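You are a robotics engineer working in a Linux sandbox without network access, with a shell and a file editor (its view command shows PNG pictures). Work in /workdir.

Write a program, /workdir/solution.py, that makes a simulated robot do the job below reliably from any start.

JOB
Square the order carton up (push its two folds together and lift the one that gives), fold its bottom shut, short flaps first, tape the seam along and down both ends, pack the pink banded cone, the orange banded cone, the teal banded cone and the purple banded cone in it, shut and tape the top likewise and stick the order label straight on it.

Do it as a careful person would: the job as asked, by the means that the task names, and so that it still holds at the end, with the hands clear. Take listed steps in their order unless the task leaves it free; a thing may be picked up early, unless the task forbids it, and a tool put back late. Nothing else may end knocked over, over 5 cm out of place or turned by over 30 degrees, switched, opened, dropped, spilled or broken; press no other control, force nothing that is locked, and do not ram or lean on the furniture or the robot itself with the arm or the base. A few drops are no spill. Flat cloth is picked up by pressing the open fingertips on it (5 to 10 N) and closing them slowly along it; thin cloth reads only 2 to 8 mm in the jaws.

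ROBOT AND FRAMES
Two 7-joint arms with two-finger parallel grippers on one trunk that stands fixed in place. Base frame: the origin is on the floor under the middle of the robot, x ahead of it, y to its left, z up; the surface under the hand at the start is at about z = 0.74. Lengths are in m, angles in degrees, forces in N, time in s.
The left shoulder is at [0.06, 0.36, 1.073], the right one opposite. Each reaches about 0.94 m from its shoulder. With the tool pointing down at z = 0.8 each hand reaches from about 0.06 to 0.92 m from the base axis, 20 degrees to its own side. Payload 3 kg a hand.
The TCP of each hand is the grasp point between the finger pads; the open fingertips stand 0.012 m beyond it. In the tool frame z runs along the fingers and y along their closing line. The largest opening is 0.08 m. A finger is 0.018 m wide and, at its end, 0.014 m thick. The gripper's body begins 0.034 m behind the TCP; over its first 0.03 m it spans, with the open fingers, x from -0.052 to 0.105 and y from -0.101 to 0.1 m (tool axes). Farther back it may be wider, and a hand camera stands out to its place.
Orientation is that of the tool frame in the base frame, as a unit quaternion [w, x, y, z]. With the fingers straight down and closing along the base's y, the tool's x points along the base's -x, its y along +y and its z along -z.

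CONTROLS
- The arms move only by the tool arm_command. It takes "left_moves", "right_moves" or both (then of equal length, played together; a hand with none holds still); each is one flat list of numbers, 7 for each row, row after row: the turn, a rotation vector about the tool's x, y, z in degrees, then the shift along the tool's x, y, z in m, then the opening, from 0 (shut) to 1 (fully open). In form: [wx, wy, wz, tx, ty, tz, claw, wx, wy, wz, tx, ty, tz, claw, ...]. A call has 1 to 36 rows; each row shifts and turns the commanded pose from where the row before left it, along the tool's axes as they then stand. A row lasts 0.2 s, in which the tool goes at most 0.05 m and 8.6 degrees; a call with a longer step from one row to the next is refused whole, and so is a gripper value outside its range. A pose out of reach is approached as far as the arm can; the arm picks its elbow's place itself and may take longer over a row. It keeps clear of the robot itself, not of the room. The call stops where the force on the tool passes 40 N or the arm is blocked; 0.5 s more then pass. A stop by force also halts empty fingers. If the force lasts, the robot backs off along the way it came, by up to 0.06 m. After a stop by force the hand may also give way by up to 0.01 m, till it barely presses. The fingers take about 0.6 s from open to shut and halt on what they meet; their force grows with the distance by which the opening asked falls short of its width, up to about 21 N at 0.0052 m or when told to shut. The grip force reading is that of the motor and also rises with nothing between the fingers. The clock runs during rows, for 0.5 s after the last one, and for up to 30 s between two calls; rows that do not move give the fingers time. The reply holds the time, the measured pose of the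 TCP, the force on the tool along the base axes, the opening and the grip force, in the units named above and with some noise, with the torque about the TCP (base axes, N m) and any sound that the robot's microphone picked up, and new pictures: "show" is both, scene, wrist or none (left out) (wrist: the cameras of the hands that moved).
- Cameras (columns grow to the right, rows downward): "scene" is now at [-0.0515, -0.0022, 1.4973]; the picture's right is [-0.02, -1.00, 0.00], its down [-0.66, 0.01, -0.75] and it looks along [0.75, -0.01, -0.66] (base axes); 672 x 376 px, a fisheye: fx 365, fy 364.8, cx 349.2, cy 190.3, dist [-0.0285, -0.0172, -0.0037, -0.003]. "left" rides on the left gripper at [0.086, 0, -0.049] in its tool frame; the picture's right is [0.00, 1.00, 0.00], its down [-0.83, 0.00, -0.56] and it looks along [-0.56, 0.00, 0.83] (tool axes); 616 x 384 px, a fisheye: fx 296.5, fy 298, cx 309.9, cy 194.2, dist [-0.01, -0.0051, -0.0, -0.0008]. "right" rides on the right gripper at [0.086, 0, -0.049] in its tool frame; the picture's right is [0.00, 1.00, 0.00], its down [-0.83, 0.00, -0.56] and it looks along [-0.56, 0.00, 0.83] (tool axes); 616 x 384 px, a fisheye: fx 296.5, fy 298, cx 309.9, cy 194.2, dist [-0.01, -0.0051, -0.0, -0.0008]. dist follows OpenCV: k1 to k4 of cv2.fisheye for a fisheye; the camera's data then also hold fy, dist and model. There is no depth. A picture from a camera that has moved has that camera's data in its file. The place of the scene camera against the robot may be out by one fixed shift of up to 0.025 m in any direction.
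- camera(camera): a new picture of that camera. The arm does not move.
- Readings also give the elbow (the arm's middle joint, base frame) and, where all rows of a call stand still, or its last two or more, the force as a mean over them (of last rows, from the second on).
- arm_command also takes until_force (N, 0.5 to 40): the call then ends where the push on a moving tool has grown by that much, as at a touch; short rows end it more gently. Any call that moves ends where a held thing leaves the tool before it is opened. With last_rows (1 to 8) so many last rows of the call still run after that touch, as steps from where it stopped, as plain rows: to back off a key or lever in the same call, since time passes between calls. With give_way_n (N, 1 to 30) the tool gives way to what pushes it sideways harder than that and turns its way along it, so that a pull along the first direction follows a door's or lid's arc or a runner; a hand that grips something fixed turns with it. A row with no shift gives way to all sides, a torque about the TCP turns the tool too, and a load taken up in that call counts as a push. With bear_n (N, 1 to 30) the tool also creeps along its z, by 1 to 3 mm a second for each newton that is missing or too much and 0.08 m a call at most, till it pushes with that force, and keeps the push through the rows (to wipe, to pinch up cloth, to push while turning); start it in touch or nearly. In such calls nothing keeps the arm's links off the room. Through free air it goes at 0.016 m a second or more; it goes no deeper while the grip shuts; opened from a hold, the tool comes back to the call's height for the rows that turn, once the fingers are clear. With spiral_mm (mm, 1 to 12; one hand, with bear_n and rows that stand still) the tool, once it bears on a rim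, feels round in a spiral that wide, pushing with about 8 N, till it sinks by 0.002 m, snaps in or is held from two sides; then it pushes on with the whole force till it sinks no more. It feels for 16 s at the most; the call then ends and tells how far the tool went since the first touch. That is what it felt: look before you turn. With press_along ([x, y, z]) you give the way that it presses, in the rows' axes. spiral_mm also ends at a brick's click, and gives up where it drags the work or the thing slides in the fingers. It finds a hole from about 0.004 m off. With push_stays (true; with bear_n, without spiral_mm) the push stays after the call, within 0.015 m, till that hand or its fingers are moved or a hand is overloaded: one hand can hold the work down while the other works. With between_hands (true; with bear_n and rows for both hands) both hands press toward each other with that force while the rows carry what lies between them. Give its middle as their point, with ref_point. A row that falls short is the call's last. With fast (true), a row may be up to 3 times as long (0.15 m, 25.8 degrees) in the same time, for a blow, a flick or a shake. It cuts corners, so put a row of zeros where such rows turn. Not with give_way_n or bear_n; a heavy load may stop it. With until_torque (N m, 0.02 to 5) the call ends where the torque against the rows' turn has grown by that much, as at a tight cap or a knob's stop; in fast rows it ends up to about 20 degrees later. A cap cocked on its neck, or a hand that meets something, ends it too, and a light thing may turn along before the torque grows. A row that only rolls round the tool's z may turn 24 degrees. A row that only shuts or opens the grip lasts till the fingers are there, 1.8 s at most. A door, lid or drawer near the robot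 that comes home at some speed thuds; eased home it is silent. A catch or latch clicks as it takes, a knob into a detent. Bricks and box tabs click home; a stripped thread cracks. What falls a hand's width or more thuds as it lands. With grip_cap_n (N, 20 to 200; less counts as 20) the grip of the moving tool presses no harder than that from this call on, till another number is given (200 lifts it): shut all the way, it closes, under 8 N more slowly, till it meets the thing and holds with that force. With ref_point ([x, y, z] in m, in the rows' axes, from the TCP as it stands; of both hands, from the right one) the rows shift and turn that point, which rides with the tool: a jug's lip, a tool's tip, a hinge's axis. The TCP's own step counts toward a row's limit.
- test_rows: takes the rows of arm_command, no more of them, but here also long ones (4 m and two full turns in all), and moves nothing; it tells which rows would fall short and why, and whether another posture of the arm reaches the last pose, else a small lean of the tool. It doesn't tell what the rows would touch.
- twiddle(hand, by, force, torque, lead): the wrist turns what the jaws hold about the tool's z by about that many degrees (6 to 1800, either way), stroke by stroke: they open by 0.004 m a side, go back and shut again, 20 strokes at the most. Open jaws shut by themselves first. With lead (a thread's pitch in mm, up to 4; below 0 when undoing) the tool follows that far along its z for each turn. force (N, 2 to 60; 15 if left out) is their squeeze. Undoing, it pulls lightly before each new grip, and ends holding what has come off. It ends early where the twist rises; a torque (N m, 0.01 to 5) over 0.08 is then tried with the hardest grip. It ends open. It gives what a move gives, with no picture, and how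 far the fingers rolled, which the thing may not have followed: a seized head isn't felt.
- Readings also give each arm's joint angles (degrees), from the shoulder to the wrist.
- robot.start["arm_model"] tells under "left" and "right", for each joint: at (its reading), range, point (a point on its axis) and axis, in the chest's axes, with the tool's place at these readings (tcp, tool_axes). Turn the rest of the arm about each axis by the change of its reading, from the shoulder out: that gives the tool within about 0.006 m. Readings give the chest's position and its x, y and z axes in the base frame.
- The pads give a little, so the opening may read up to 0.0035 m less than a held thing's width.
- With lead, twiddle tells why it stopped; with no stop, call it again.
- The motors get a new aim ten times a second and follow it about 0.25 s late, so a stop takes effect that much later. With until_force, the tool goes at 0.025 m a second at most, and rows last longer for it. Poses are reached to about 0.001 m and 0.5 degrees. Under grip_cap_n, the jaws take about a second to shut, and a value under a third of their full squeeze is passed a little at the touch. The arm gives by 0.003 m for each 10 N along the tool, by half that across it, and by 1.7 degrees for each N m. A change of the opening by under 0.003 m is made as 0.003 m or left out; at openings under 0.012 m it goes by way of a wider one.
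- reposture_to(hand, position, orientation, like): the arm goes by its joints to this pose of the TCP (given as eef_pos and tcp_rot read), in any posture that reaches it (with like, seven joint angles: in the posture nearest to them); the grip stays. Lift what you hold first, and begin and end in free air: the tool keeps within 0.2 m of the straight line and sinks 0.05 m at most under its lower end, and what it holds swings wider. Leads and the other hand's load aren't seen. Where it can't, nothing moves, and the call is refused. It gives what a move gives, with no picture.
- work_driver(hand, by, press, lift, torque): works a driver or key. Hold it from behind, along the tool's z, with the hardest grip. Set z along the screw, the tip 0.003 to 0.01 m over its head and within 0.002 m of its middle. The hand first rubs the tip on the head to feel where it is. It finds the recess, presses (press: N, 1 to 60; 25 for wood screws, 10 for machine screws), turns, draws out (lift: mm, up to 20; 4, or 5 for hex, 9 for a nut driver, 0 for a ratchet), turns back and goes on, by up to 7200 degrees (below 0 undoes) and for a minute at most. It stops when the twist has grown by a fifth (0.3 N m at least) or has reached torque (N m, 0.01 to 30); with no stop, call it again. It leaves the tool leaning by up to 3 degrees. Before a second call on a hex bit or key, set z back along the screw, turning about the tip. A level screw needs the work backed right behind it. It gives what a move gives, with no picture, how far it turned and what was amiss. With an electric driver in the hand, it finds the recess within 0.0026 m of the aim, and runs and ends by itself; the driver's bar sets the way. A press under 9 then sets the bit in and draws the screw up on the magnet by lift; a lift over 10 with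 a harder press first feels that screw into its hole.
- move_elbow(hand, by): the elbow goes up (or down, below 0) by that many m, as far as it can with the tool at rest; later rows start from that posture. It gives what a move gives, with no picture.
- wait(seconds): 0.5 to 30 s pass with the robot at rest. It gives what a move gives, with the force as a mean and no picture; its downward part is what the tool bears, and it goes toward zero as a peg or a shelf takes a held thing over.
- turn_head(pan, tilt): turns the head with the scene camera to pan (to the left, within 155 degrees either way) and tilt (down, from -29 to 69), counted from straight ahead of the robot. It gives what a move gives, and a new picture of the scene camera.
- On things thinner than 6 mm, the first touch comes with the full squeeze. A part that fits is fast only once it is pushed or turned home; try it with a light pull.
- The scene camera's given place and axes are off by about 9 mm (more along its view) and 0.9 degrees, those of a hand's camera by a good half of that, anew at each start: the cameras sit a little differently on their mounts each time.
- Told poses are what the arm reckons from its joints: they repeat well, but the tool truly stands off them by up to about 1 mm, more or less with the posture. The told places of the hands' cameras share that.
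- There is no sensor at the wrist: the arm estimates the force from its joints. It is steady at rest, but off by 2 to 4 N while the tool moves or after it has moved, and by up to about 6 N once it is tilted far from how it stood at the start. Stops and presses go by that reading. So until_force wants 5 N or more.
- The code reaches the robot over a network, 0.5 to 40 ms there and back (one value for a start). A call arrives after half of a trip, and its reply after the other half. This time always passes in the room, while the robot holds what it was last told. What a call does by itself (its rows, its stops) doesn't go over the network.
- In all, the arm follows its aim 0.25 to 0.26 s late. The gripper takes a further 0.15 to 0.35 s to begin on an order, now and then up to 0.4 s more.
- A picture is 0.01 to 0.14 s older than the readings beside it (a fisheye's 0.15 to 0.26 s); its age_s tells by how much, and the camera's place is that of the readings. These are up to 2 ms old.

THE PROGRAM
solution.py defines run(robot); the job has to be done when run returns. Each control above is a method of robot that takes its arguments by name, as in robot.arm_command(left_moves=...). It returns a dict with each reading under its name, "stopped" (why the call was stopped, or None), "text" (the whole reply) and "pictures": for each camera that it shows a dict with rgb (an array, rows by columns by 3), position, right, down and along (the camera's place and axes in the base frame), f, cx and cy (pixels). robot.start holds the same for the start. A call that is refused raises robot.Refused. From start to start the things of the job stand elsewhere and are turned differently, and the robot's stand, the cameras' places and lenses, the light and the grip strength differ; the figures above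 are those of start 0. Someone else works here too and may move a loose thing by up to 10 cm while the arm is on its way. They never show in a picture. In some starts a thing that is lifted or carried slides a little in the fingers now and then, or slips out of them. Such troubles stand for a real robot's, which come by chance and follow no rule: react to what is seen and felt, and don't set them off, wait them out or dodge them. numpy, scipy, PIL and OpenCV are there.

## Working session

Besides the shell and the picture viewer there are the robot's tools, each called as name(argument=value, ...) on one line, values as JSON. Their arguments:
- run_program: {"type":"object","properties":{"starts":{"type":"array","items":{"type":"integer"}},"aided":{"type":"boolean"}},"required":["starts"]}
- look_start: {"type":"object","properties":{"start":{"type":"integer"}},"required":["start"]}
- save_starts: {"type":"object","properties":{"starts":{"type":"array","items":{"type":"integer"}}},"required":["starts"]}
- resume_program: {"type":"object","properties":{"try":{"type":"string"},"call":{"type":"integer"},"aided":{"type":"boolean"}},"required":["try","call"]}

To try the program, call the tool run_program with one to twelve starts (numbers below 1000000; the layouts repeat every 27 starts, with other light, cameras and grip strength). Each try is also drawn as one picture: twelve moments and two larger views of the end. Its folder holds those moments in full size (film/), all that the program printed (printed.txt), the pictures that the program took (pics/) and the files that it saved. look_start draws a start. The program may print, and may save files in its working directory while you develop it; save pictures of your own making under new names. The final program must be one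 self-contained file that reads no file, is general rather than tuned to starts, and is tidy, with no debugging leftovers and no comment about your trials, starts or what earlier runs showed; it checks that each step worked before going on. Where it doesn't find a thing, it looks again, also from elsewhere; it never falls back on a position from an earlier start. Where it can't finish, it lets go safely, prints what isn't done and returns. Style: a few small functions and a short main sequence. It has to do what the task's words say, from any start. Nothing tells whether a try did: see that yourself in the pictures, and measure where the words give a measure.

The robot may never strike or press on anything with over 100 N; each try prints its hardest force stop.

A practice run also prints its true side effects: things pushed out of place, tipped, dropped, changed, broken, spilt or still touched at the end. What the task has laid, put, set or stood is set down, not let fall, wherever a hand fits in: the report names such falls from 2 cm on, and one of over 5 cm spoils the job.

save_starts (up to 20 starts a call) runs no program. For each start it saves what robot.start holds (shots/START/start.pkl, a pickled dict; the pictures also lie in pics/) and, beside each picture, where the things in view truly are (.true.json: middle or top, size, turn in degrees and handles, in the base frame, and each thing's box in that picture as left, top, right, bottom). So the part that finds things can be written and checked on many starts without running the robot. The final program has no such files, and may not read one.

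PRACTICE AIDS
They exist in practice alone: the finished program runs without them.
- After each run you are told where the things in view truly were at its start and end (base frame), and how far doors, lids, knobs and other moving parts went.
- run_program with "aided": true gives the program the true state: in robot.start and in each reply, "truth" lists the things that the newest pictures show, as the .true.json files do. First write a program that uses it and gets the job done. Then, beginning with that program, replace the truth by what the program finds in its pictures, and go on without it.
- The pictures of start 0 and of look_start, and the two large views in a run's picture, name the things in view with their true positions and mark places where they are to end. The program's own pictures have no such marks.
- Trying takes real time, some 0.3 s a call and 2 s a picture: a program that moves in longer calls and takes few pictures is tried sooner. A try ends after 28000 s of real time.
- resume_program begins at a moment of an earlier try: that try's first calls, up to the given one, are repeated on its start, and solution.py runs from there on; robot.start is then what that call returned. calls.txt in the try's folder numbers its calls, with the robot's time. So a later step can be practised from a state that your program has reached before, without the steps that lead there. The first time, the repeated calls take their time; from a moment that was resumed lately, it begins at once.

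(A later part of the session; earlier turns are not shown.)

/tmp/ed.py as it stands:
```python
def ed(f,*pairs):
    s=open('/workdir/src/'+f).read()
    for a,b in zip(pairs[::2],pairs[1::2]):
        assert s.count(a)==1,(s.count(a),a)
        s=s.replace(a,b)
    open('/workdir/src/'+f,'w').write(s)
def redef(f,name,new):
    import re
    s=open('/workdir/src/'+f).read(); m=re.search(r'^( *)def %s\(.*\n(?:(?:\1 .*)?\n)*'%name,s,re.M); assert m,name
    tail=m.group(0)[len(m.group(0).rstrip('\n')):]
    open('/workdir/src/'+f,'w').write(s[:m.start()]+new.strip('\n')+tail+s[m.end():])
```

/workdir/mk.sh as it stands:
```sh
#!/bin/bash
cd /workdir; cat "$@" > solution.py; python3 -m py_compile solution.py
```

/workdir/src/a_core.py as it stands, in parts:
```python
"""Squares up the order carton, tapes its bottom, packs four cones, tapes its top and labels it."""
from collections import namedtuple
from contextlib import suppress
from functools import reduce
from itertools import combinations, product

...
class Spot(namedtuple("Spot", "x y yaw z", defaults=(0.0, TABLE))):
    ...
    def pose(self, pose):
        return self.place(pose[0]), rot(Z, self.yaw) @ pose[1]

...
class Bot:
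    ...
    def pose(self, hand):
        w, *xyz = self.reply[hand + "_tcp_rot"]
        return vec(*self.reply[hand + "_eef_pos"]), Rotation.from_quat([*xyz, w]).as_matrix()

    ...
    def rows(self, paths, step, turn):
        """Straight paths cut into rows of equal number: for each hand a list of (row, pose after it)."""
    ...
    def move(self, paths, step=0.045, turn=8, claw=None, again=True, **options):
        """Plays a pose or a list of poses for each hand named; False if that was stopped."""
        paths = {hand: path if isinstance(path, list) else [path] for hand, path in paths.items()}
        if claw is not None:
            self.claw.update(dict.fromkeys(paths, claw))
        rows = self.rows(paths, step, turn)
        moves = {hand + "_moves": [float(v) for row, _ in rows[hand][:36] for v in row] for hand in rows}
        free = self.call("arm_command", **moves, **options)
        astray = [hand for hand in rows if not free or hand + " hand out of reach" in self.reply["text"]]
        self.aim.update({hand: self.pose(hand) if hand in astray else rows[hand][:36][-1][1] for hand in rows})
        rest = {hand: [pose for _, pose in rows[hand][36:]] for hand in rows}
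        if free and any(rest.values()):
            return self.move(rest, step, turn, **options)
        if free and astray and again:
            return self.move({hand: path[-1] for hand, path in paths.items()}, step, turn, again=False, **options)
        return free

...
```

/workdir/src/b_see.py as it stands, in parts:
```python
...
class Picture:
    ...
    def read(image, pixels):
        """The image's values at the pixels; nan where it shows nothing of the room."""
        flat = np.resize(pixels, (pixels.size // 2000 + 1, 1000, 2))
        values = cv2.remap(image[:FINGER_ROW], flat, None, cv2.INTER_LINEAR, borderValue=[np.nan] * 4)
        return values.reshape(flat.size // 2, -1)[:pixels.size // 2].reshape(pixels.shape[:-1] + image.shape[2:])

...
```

```bash
cd /workdir && cat src/e_steps.py
```

```text
# ---------------------------------------------------------------- the steps

BENCH = Spot(0.56, 0.06, 10)     # where both arms work best on the carton, if there is room
ASIDE = -0.59                    # the right wrist stays to the left of this while it does


def must(condition, what):
    if not condition:
        raise Failed(what)


def attempts(what, count=3):
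    """Tries to be left by a return or break once the step has worked."""
    yield from range(count)
    raise Failed(what)


def pick_cone(room, colour, height, choices, goal):
    """Takes a cone by its yarn, with the choice of the tool's axes that suits best, and lifts it."""
    bot, start = room.bot, room.spots[colour]
    axes = min(choices, key=lambda axes: room.tightness((start.at(z=height), axes), colour))
    bot.fly({"right": [(start.at(z=0.19), axes), (start.at(z=height), axes), (goal.at(z=0.2), axes)]}, claw=0.85)
    spot = room.approach(colour, cone_shape(colour), "right", lambda spot: (spot.at(z=0.14), axes))
    if not spot.near(start, 0.03, 180):
        return pick_cone(room, colour, height, choices, goal)
    lift_cone(bot, (spot.at(z=height), axes))
    return axes


def lift_cone(bot, pose):
    if not (bot.move({"right": pose}, until_force=7) and 0.025 < bot.grip("right", 0) < 0.045
            and bot.shift({"right": Z * 0.115}) and bot.opening("right") > 0.025):
        bot.grip("right", 0.85)
        raise Failed("the cone could not be taken")


def put_cone(bot, pose, height, back=None):
    """Carries the held cone at that height over its place, lowers it there and lets it settle between the open jaws.

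    If something is in the way there, it goes to the pose back instead."""
    over = raised(pose, height)
    up = raised(bot.aim["right"], over[0][2] - bot.aim["right"][0][2])
    bot.move({"right": [up, over]})
    must(bot.opening("right") > 0.025, "the cone was lost on the way")
    free = bot.move({"right": raised(pose, 0.047)})
    for force in (6, 11):
        if free and bot.pose("right")[0][2] > pose[0][2] + 0.012:
            bot.move({"right": raised(pose, -0.001)}, until_force=force)
    if back and np.linalg.norm(bot.pose("right")[0] - pose[0]) > 0.045:
        return put_cone(bot, back, height)
    held = bot.opening("right") > 0.025
    bot.grip("right", 0.6)
    bot.grip("right", 0.8)
    bot.shift({"right": Z * height})
    must(held, "the cone was lost on the way")


def free_places(room):
    """Bare places on the table's right end, apart from each other."""
    grid, places = level_grid(TABLE, 0.01, (room.spots["edge"].x, 0.85), (-0.88, -0.5)), []
    bare = np.nan_to_num([picture.sample(grid, "wood") for picture in room.pictures]).max(0)
    free = (ndimage.distance_transform_edt(np.pad(blur(bare, 1) > 0.5, 1))[1:-1, 1:-1] > 5) & (grid[..., 1] < ASIDE)
    for point in sorted(grid[free], key=lambda point: np.linalg.norm((point[:2] - (0.52, ASIDE)) * (1, 1.5))):
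        others = places + [room.spots[colour] for colour in CONES if colour in room.spots]
        if not any(other.near(Spot(*point[:2]), 0.105, 180) for other in others):
            places.append(Spot(*point[:2]))
    return places


def recover_cone(room, colour):
    """Finds a cone that was lost. If it lies on its side, takes it from above and stands it up on a free place."""
    bot = room.bot
    for attempt in attempts("the %s cone could not be stood up again" % colour, 4):
        spot = room.spots[colour] = next(room.blotches(colour, "the %s cone" % colour))
        lying, _, cover, _ = locate(room.overhead(spot, 0.38), fallen_shape(colour), spot, (0.08, 0.08, 180))
        if cover < 0.75:
            return
        choices = [fallen_poses(*way) for way in product((70, 82), (0, -25, 25))]
        hold, upright = min(choices, key=lambda poses: room.tightness(lying.pose(poses[0]), colour))
        ends = [place.shifted(turn=turn) for place in free_places(room)[:6] for turn in (75, 55, 95)]
        end = min(ends, key=lambda end: sum(room.tightness(end.shifted(s).pose(upright), colour) for s in (-0.03, 0, 0.03)))
        with suppress(Failed):
            bot.fly(lying.paths({"right": [raised(hold, 0.2), hold]}), claw=0.85)
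            bot.move({"right": lying.pose(raised(hold, 0.09))})
            lift_cone(bot, lying.pose(raised(hold, 0.004 * attempt)))
            bot.fly(end.paths({"right": [raised(upright, 0.2), upright]}))
            put_cone(bot, end.pose(upright), 0.14)
            room.spots[colour] = end._replace(yaw=0)
            return


def cone_attempts(room, colour, what):
    """Tries at a step with a cone, which is looked for anew after each one that fails."""
    for attempt in attempts("the %s cone could not be %s" % (colour, what), 5):
        if attempt:
            recover_cone(room, colour)
        yield attempt


def clear_bench(room):
    """Stands the cones aside, out of the way of the work on the carton."""
    choices = [rot(Z, turn) @ frame(-Z, -X) for turn in (0, 30, -30, 60, -60, 90, -90)]
    choices += [rot(Z, turn) @ slanted(X, 62, -X) for turn in (25, 0, 50)] + [slanted(-X, 68, -X)]
    places, colours = free_places(room), [colour for colour in CONES if room.spots[colour].y > ASIDE]
    must(len(places) >= len(colours), "there is no room to stand the cones aside")
    for colour, place in zip(sorted(colours, key=lambda colour: room.spots[colour].x + room.spots[colour].y), places):
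        for _ in cone_attempts(room, colour, "stood aside"):
            with suppress(Failed):
                axes = pick_cone(room, colour, 0.075, choices, place)
                put_cone(room.bot, (place.at(z=0.075), axes), 0.12)
                room.spots[colour] = place
                break


def slide_flat(room):
    """Slides the flat carton, under both hands' fingertips, to where its folds can be reached."""
    bot = room.bot
    for attempt in attempts("the flat carton could not be slid into the open", 6):
        spot = room.look("carton", SEARCH["carton"][0]).spot
        goal, cost = room.plan(OPENING, spot)
        if cost(spot) < cost(goal) + 0.15 + 0.05 * attempt ** 2:
            return
        way = room.route(np.vstack([FLAT, lattice([-0.05], (-0.15, 0.15), -0.05)]), spot, goal)
        bot.fly(joined(spot.paths(drag_paths(0.1)), goal.paths(drag_paths(0))), claw=0)
        if bot.move(spot.paths(drag_paths(0)), step=0.03) and all(bot.press({hand: -Z}, 8, 2500, 0.02) for hand in SIDE):
            pressed = {hand: [(spot.local(bot.aim[hand][0]), path[0][1])] for hand, path in drag_paths(0).items()}
            bot.move(joined(*[place.paths(pressed) for place in way]), step=0.012, turn=3)
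            room.spots["carton"] = goal


def open_out(room):
    """Pushes the flat carton's folds together and lifts the right one, easing the push as the carton opens."""
    bot, angle = room.bot, 2
    for attempt in attempts("the carton would not open", 5):
        if angle < 8:
            slide_flat(room)
        spot = room.spots["carton"]
        ready, touch = spot.paths(fold_paths(angle, 0.01)), spot.paths(fold_paths(angle, 0))
        bot.fly(joined(above(ready, 0.12), ready, spot.paths(fold_paths(85, 0))), claw=1)
        bot.move(above(ready, 0.008), step=0.03)
        if bot.move(ready, step=0.001) and bot.move(touch, step=0.004) and \
                bot.press({"left": -spot.t, "right": spot.t}, np.interp(angle, (4, 15), (28 + 2 * attempt, 12)), 2900, 0.03):
            pressed = (bot.aim["right"][0] - touch["right"][0][0]) @ spot.t
            arc = [spot.paths(fold_paths(a, np.interp(a - angle, (6, 23), (-pressed, -0.007))))
                   for a in angle + (86 - angle) * np.linspace(0, 1, 25) ** 1.5]
            if bot.move(joined(*arc[:9]), step=0.002) and bot.move(joined(*arc[9:]), step=0.005):
                bot.move({"right": spot.paths(fold_paths(55, 0.012))["right"]}, step=0.008)
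        bot.shift({hand: (spot.t * side + Z) * 0.02 for hand, side in SIDE.items()}, step=0.006)
        angle = room.look("carton", lying_shape, (2, 60)).angle
        if angle > 19:
            return


def swing_up(room, goal):
    """Takes the opened carton by a bottom flap and stands it at the goal; False if it wasn't held all the way."""
    bot, spot, angle = room.bot, room.spots["carton"], room.angle
    hand = "right" if spot.yaw < 40 * spot.y else "left"
    path = [spot.pose(pose) for pose in pinch_path(angle, SIDE[hand])]
    swing = [spot.pose(pose) for pose in stand_path(angle, SIDE[hand])]
    hanging = spot.shifted(-0.04 + 0.076 * sin(angle), 0.076 - 0.076 * cos(angle), 90)
    hold = hanging.local(swing[-1][0]) - Z * 0.015, rot(Z, -hanging.yaw) @ swing[-1][1]
    way = room.route(footprint(corners(angle, 0)), hanging, goal)
    bot.fly({hand: path + swing[::3] + [place.pose(hold) for place in way[::3]]}, claw=0.6)
    if not (bot.move({hand: path}, until_force=10) and 0.0015 < bot.grip(hand, 0) < 0.016):
        bot.move({hand: path[::-1]}, claw=0.6)
        return False
    bot.move({hand: swing}, step=0.03)
    if bot.opening(hand) > 0.0015:
        bot.move({hand: [place.pose(raised(hold, 0.025)) for place in way]}, step=0.03, turn=5)
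    held = bot.opening(hand) > 0.0015
    if held:
        bot.move({hand: goal.pose(raised(hold, -0.002))}, until_force=6)
    bot.grip(hand, 0.5)
    bot.shift({hand: Z * 0.06})
    return held


def stand_up(room):
    """Stands the opened carton bottom up where it is to be squared."""
    wish = room.plan(sealing(INVERTED), BENCH)[0]
    place = room.plan(squaring(), Spot(wish.x, wish.y, -25))[0]
    for _ in attempts("the opened carton could not be stood up"):
        goal = place.shifted(turn=SQUARING_TURN + 90 - diagonal(room.angle)[1])
        if not swing_up(room, goal):
            with suppress(Failed):
                room.look("carton", lying_shape, (10, 60), reach=0.2)
                continue
        room.spots["carton"] = goal
        return


def square_up(room):
    """Presses the standing carton's first folds together, past square, till it stays square by itself."""
    bot = room.bot
    for _ in attempts("the carton would not stay square", 5):
        spot, angle = room.look("carton", tube_shape(INVERTED), (20, 120))[:2]
        if angle > 83:
            return
        start = spot.shifted(turn=diagonal(angle)[1] - 90)
        end = room.plan(squaring(), Spot(start.x, start.y, -25))[0]
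        ready = pair(raised(corner_pose(angle, 0.04), 0.14), corner_pose(angle, 0.04))
        bot.fly(joined(start.paths(ready), end.paths(pair(corner_pose(125)))), claw=0)
        bot.move(start.paths(ready))
        bot.move(start.paths(pair(corner_pose(angle, 0.005))), step=0.015)
        bot.move(start.paths(pair(corner_pose(70))), step=0.005)
        bot.move(start.paths(pair(corner_pose(120))), step=0.008)
        bot.move(joined(*[place.paths(pair(corner_pose(120))) for place in between(start, end, 4)]), step=0.02, turn=4)
        bot.move(end.paths(pair(corner_pose(130))), step=0.005)
        bot.press({"left": -end.t, "right": end.t}, 10, 2900, 0.025)
        bot.move(end.paths(pair(corner_pose(80, 0.01), corner_pose(80, 0.04))), step=0.01)
        room.spots["carton"] = end.shifted(turn=90 - diagonal(90)[1])


def take_between(room, hold, way):
    """Clasps the carton by hold(gap) and takes it along the way; False if it could not be clasped."""
    bot, spot = room.bot, room.spots["carton"]
    ready = spot.paths(joined(above(hold(0.04), 0.2), hold(0.022)))
    bot.fly(joined(ready, {hand: path[::3] for hand, path in way.items()}), claw=1)
    clasped = bot.move(ready) and bot.move(spot.paths(hold(-0.009)), step=0.005) and \
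        (bot.lag("left") - bot.lag("right")) @ spot.t > 0.008
    if clasped:
        bot.move(way, step=0.02, turn=6)
    return clasped


def unclasp(room):
    apart = unit((room.bot.aim["left"][0] - room.bot.aim["right"][0]) * [1, 1, 0])
    room.bot.shift({hand: 0.03 * side * apart for hand, side in SIDE.items()}, step=0.006)


def flip(room, goal):
    """Lifts the carton between both hands, turns it over and sets it down at the goal; False if it could not be clasped."""
    spot, height = room.spots["carton"], 0.117
    way = [place.paths(clasp(height + 0.1, -0.009, 15 * n - 180)) for n, place in enumerate([spot] + between(spot, goal, 12))]
    way.append(goal.paths(clasp(INVERTED - height + 0.025, -0.009)))
    clasped = take_between(room, lambda gap: clasp(height, gap, -180), joined(*way))
    if clasped:
        room.bot.move(goal.paths(clasp(INVERTED - height - 0.003, -0.009)), until_force=7)
        room.spots["carton"] = goal
    unclasp(room)
    return clasped


def shove(room, goal, top):
    """Slides the shut carton to the goal between both hands."""
    way = [place.paths(high_clasp(top, -0.008)) for place in room.route(BOX, room.spots["carton"], goal)]
    if take_between(room, lambda gap: high_clasp(top, gap), joined(*way)):
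        room.spots["carton"] = goal
    unclasp(room)


def carry(room, goal, top):
    """Takes the open carton by a long flap and sets it down at the goal."""
    bot, spot = room.bot, room.spots["carton"]
    hold, way = (vec(0, -0.077, top + 0.057), frame(-Z, -X)), room.route(BOX, spot, goal)
    bot.fly({"right": [spot.pose(raised(hold, 0.07)), goal.pose(hold)]}, claw=0.7)
    if bot.move({"right": spot.pose(hold)}, until_force=7) and 0.0015 < bot.grip("right", 0) < 0.007:
        bot.move({"right": [place.pose(raised(hold, 0.02)) for place in [spot] + way]}, step=0.02, turn=4)
        bot.move({"right": goal.pose(hold)}, until_force=6)
        room.spots["carton"] = goal
    bot.grip("right", 0.5)


def bring(room, need, top, shut):
    """Finds the carton and, unless it stands well enough, takes it to the nearest place where the need is met."""
    for attempt in attempts("the carton could not be brought to a good place", 5):
        spot = room.look("carton", shut_shape(top) if shut else flaps_shape(top, Y), (-15, 25)).spot
        goal, cost = room.plan(need, spot)
        if cost(spot) < max(0.35, cost(goal) + 0.15 + 0.05 * attempt ** 2):
            return spot
        (shove if shut else carry)(room, goal, top)
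```

```bash
cd /workdir && grep -a -B4 -A6 "SHORT" runs/100_start2005/log.txt | cut -c1-230; sed -n '326,333p;396,403p' runs/100_start2005/calls.txt | cut -c1-200
```

```text
  taped seal/tape_down_end [40] True 999
[327 570] seal/tape_down_end | l 777,85,969 e0,0,2 a0 F0,-2,1 o0 
  taped seal/tape_down_end [41] True 999
===== flip after call 329
  SHORT fly/clear left h row 4 (row 4: the arm is stretched; short by 0.025 m and 0.0 degrees)
[331 576] fly/clear | l 501,268,1180 e1,-2,0 a0 F0,0,3 o0 | r 500,-450,1179 e-1,-180,-1 a0 F0,-1,-1 o80 !q-12,-4,-9,106,19,104,-25 
[331 576] fly/clear | l 501,268,1180 e1,-2,0 a0 F0,0,3 o0 | r 500,-450,1179 e-1,-180,-1 a0 F0,-1,-1 o80 !q-12,-4,-9,106,19,104,-25 
  fit bring/look [42, 43] card 594,14,17.4 a1 c1.00 s0.46 guess 595,14,18.3 true 596,14,17.5 bbf=90 bw=88 fbf=90 ftf=2 lbf=90 lw=92 rbf=90 rw=92
  plan turn_over/bring 612,-6,9.9 cost 0.13 here 0.40
[343 597] shove/take_between | l 521,110,926 e0,0,0 a0 F0,3,0 o80 | r 590,-106,927 e0,0,1 a0 F0,0,-2 o80 
[344 598] shove/take_between | l 531,89,927 e0,8,0 a0 F-5,21,3 o80 | r 585,-87,926 e4,-10,0 a0 F7,-18,-1 o80 
--
  plan turn_over/bring 591,13,21.2 cost 0.92 here 0.93
===== splay after call 388
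[393 705] splay | l 550,123,999 e0,0,0 a0 F-1,0,1 o80 | r 633,-97,998 e-1,1,-1 a0 F2,-2,-1 o80 
[398 718] splay | l 748,56,1006 e-1,0,1 a0 F1,-2,0 o80 | r 436,-30,1006 e0,0,0 a0 F1,1,-3 o80 
  SHORT fly/clear left h row 3 (row 3: the arm is stretched; short by 0.024 m and 0.0 degrees)
[400 723] fly/clear | l 501,268,1179 e1,-2,-1 a0 F-2,0,0 o80 | r 436,-30,1130 e-64,240,-50 a0 F0,0,0 o80 !q23,-14,18,126,3,63,-52 
[400 723] fly/clear | l 501,268,1179 e1,-2,-1 a0 F-2,0,0 o80 | r 436,-30,1130 e-64,240,-50 a0 F0,0,0 o80 !q23,-14,18,126,3,63,-52 
  fit flap_angle/look [50, 51] card 589,11,20.7 a-47 c0.99 s0.53 guess 592,13,21.0 true 588,11,21.2 btf=-49 bw=88 ftf=-49 ltf=-23 lw=92 rtf=-26 rw=92
===== pack after call 407
[411 743] pick_cone/approach | r 694,-701,880 e0,-1,0 a0 F0,0,0 o68 
  fit pick_cone/approach [52] pink 695,-702,0.0 a0 c0.81 s0.66 guess 695,-700,0.0
326 568.5 s arm_command
327 569.6 s arm_command
328 570.7 s wait
329 570.7 s camera
330 572.1 s arm_command
331 575.5 s arm_command
332 578.2 s reposture_to
333 579.5 s reposture_to
396 710.5 s reposture_to
397 713.6 s arm_command
398 717.5 s arm_command
399 719.5 s arm_command
400 723.0 s arm_command
401 726.1 s reposture_to
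402 728.7 s reposture_to
403 730.6 s arm_command
```

```bash
cd /workdir && grep -ah "SHORT" runs/0[89]*/log.txt runs/1*/log.txt | sed 's/[0-9.]\+/N/g' | sort | uniq -c | sort -rn | head -20; grep -rah "out of reach" runs/*/printed.txt runs/*/calls.txt 2>/dev/null | head -5
```

```text
     31   SHORT along_wall/roll left h row N (row N: the arm is stretched; short by N m and N degrees)
     18   SHORT stand_up/swing_up right  row N (row N: the arm is stretched; short by N m and N degrees)
     16   SHORT overhead/fly right  row N (row N: the arm is stretched; short by N m and N degrees)
     16   SHORT fly/clear right  row N (row N: the arm is stretched; short by N m and N degrees)
     14   SHORT fly/clear left h row N (row N: the arm is stretched; short by N m and N degrees)
     13   SHORT seal/fold_short left h row N (row N: joint N at its end (N is at the shoulder); short by N m and N degrees)
     12   SHORT swing_up/fly right  row N (row N: the arm is stretched; short by N m and N degrees)
     12   SHORT run_tape/roll left h row N (row N: the arm is stretched; short by N m and N degrees)
     12   SHORT look/fly right  row N (row N: the arm is stretched; short by N m and N degrees)
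     10   SHORT pack/overhead right  row N (row N: the arm is stretched; short by N m and N degrees)
      8   SHORT stand_up/swing_up right  row N (row N: the arm would meet the other arm; short by N m and N degrees)
      4   SHORT seal/fold_long left h row N (row N: joint N at its end (N is at the shoulder); short by N m and N degrees)
      4   SHORT run_tape/roll left h row N (row N: the arm would meet the other arm; short by N m and N degrees)
      4   SHORT recover_cone/put_cone right  row N (row N: joint N, N at its end (N is at the shoulder); short by N m and N degrees)
      4   SHORT recover_cone/overhead right  row N (row N: the arm is stretched; short by N m and N degrees)
      4   SHORT fold_short/fly left h row N (row N: joint N at its end (N is at the shoulder); short by N m and N degrees)
      3   SHORT fly/clear left h row N (row N: joint N at its end (N is at the shoulder); short by N m and N degrees)
      2   SHORT swing_up/fly right  row N (row N: the arm would meet the other arm; short by N m and N degrees)
      2   SHORT recover_cone/put_cone right  row N (row N: joint N at its end (N is at the shoulder); short by N m and N degrees)
      2   SHORT recover_cone/fly right  row N (row N: joint N at its end (N is at the shoulder); short by N m and N degrees)
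left hand out of reach, approached as far as the arm can: row 1 (row 1: the arm would meet the other arm; short by 0.005 m and 0.0 degrees)
```

```bash
cd /workdir && python3 - <<'E'
exec(open('/tmp/ed.py').read())
ed('a_core.py','''        astray = [hand for hand in rows if not free or hand + " hand out of reach" in self.reply["text"]]
        self.aim.update({hand: self.pose(hand) if hand in astray else rows[hand][:36][-1][1] for hand in rows})
''','''        short = dict(re.findall(r"(left|right) hand out of reach.*?row (\\d+)", self.reply["text"]))
        played = min(map(int, short.values()), default=36)    # a row that falls short ends the call for both hands
        self.aim.update({hand: rows[hand][:played][-1][1] if free and hand not in short else self.pose(hand) for hand in rows})
''','if free and astray and again:','if free and short and again:','from collections import namedtuple','import re\nfrom collections import namedtuple')
E
grep -a "SHORT" runs/08[7-9]*/log.txt runs/09*/log.txt runs/1*/log.txt | sed 's/runs.//; s/.log.txt: *SHORT//; s/(row [0-9]*: //' | grep -v "fly/clear" | cut -c1-150 | awk '{k=$1" "$2; if (k!=p) print; p=k}'
```

```text
087_start153 run_tape/roll left h row 10 the arm would meet the other arm; short by 0.005 m and 1.0 degrees)
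088_start191 fold_short/fly left h row 10 joint 1 at its end (1 is at the shoulder); short by 0.006 m and 0.0 degrees)
088_start191 seal/fold_short left h row 1 joint 1 at its end (1 is at the shoulder); short by 0.028 m and 0.0 degrees)
088_start191 fold_short/fly left h row 10 joint 1 at its end (1 is at the shoulder); short by 0.008 m and 0.0 degrees)
088_start191 seal/fold_short left h row 1 joint 1 at its end (1 is at the shoulder); short by 0.03 m and 1.0 degrees)
088_start192 run_tape/roll left h row 32 the arm is stretched; short by 0.006 m and 1.0 degrees)
088_start192 along_wall/roll left h row 2 the arm is stretched; short by 0.004 m and 2.0 degrees)
088_start197 seal/fold_long left h row 3 joint 5 at its end (1 is at the shoulder); short by 0.004 m and 0.0 degrees)
089_start208 run_tape/roll left h row 20 the arm is stretched; short by 0.004 m and 1.0 degrees)
089_start208 along_wall/roll left h row 1 the arm is stretched; short by 0.004 m and 1.0 degrees)
089_start208 run_tape/roll left h row 5 the arm is stretched; short by 0.005 m and 0.0 degrees)
089_start208 along_wall/roll left h row 1 the arm is stretched; short by 0.003 m and 1.0 degrees)
090_start215 run_tape/roll left h row 10 the arm would meet the other arm; short by 0.005 m and 1.0 degrees)
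091_start231 look/fly right  row 7 the arm is stretched; short by 0.014 m and 0.0 degrees)
092_start231 recover_cone/fly right  row 1 joint 6 at its end (1 is at the shoulder); short by 0.04 m and 0.0 degrees)
092_start231 recover_cone/put_cone right  row 1 joint 6 at its end (1 is at the shoulder); short by 0.038 m and 0.0 degrees)
094_start1006 run_tape/roll left h row 31 the arm is stretched; short by 0.005 m and 1.0 degrees)
095_start2012 overhead/fly right  row 9 the arm is stretched; short by 0.036 m and 0.0 degrees)
098_start2005 let_go/clear left h row 4 the arm is stretched; short by 0.02 m and 0.0 degrees)
```

```bash
cd /workdir && ./mk.sh src/[a-z]_*.py src/dbg.py src/t1.py && cat src/t1.py && grep -n "import re" solution.py | head -2
```

```text
KEYS = 'find bench open stand square short bottom flip splay pack top label'.split()
STEPS = [(k, f) for k, (_, f) in zip(KEYS, STEPS)] + [('end', let_go)]
def run(robot): dev_run(robot, STEPS)
2:import re
5:from functools import reduce
```

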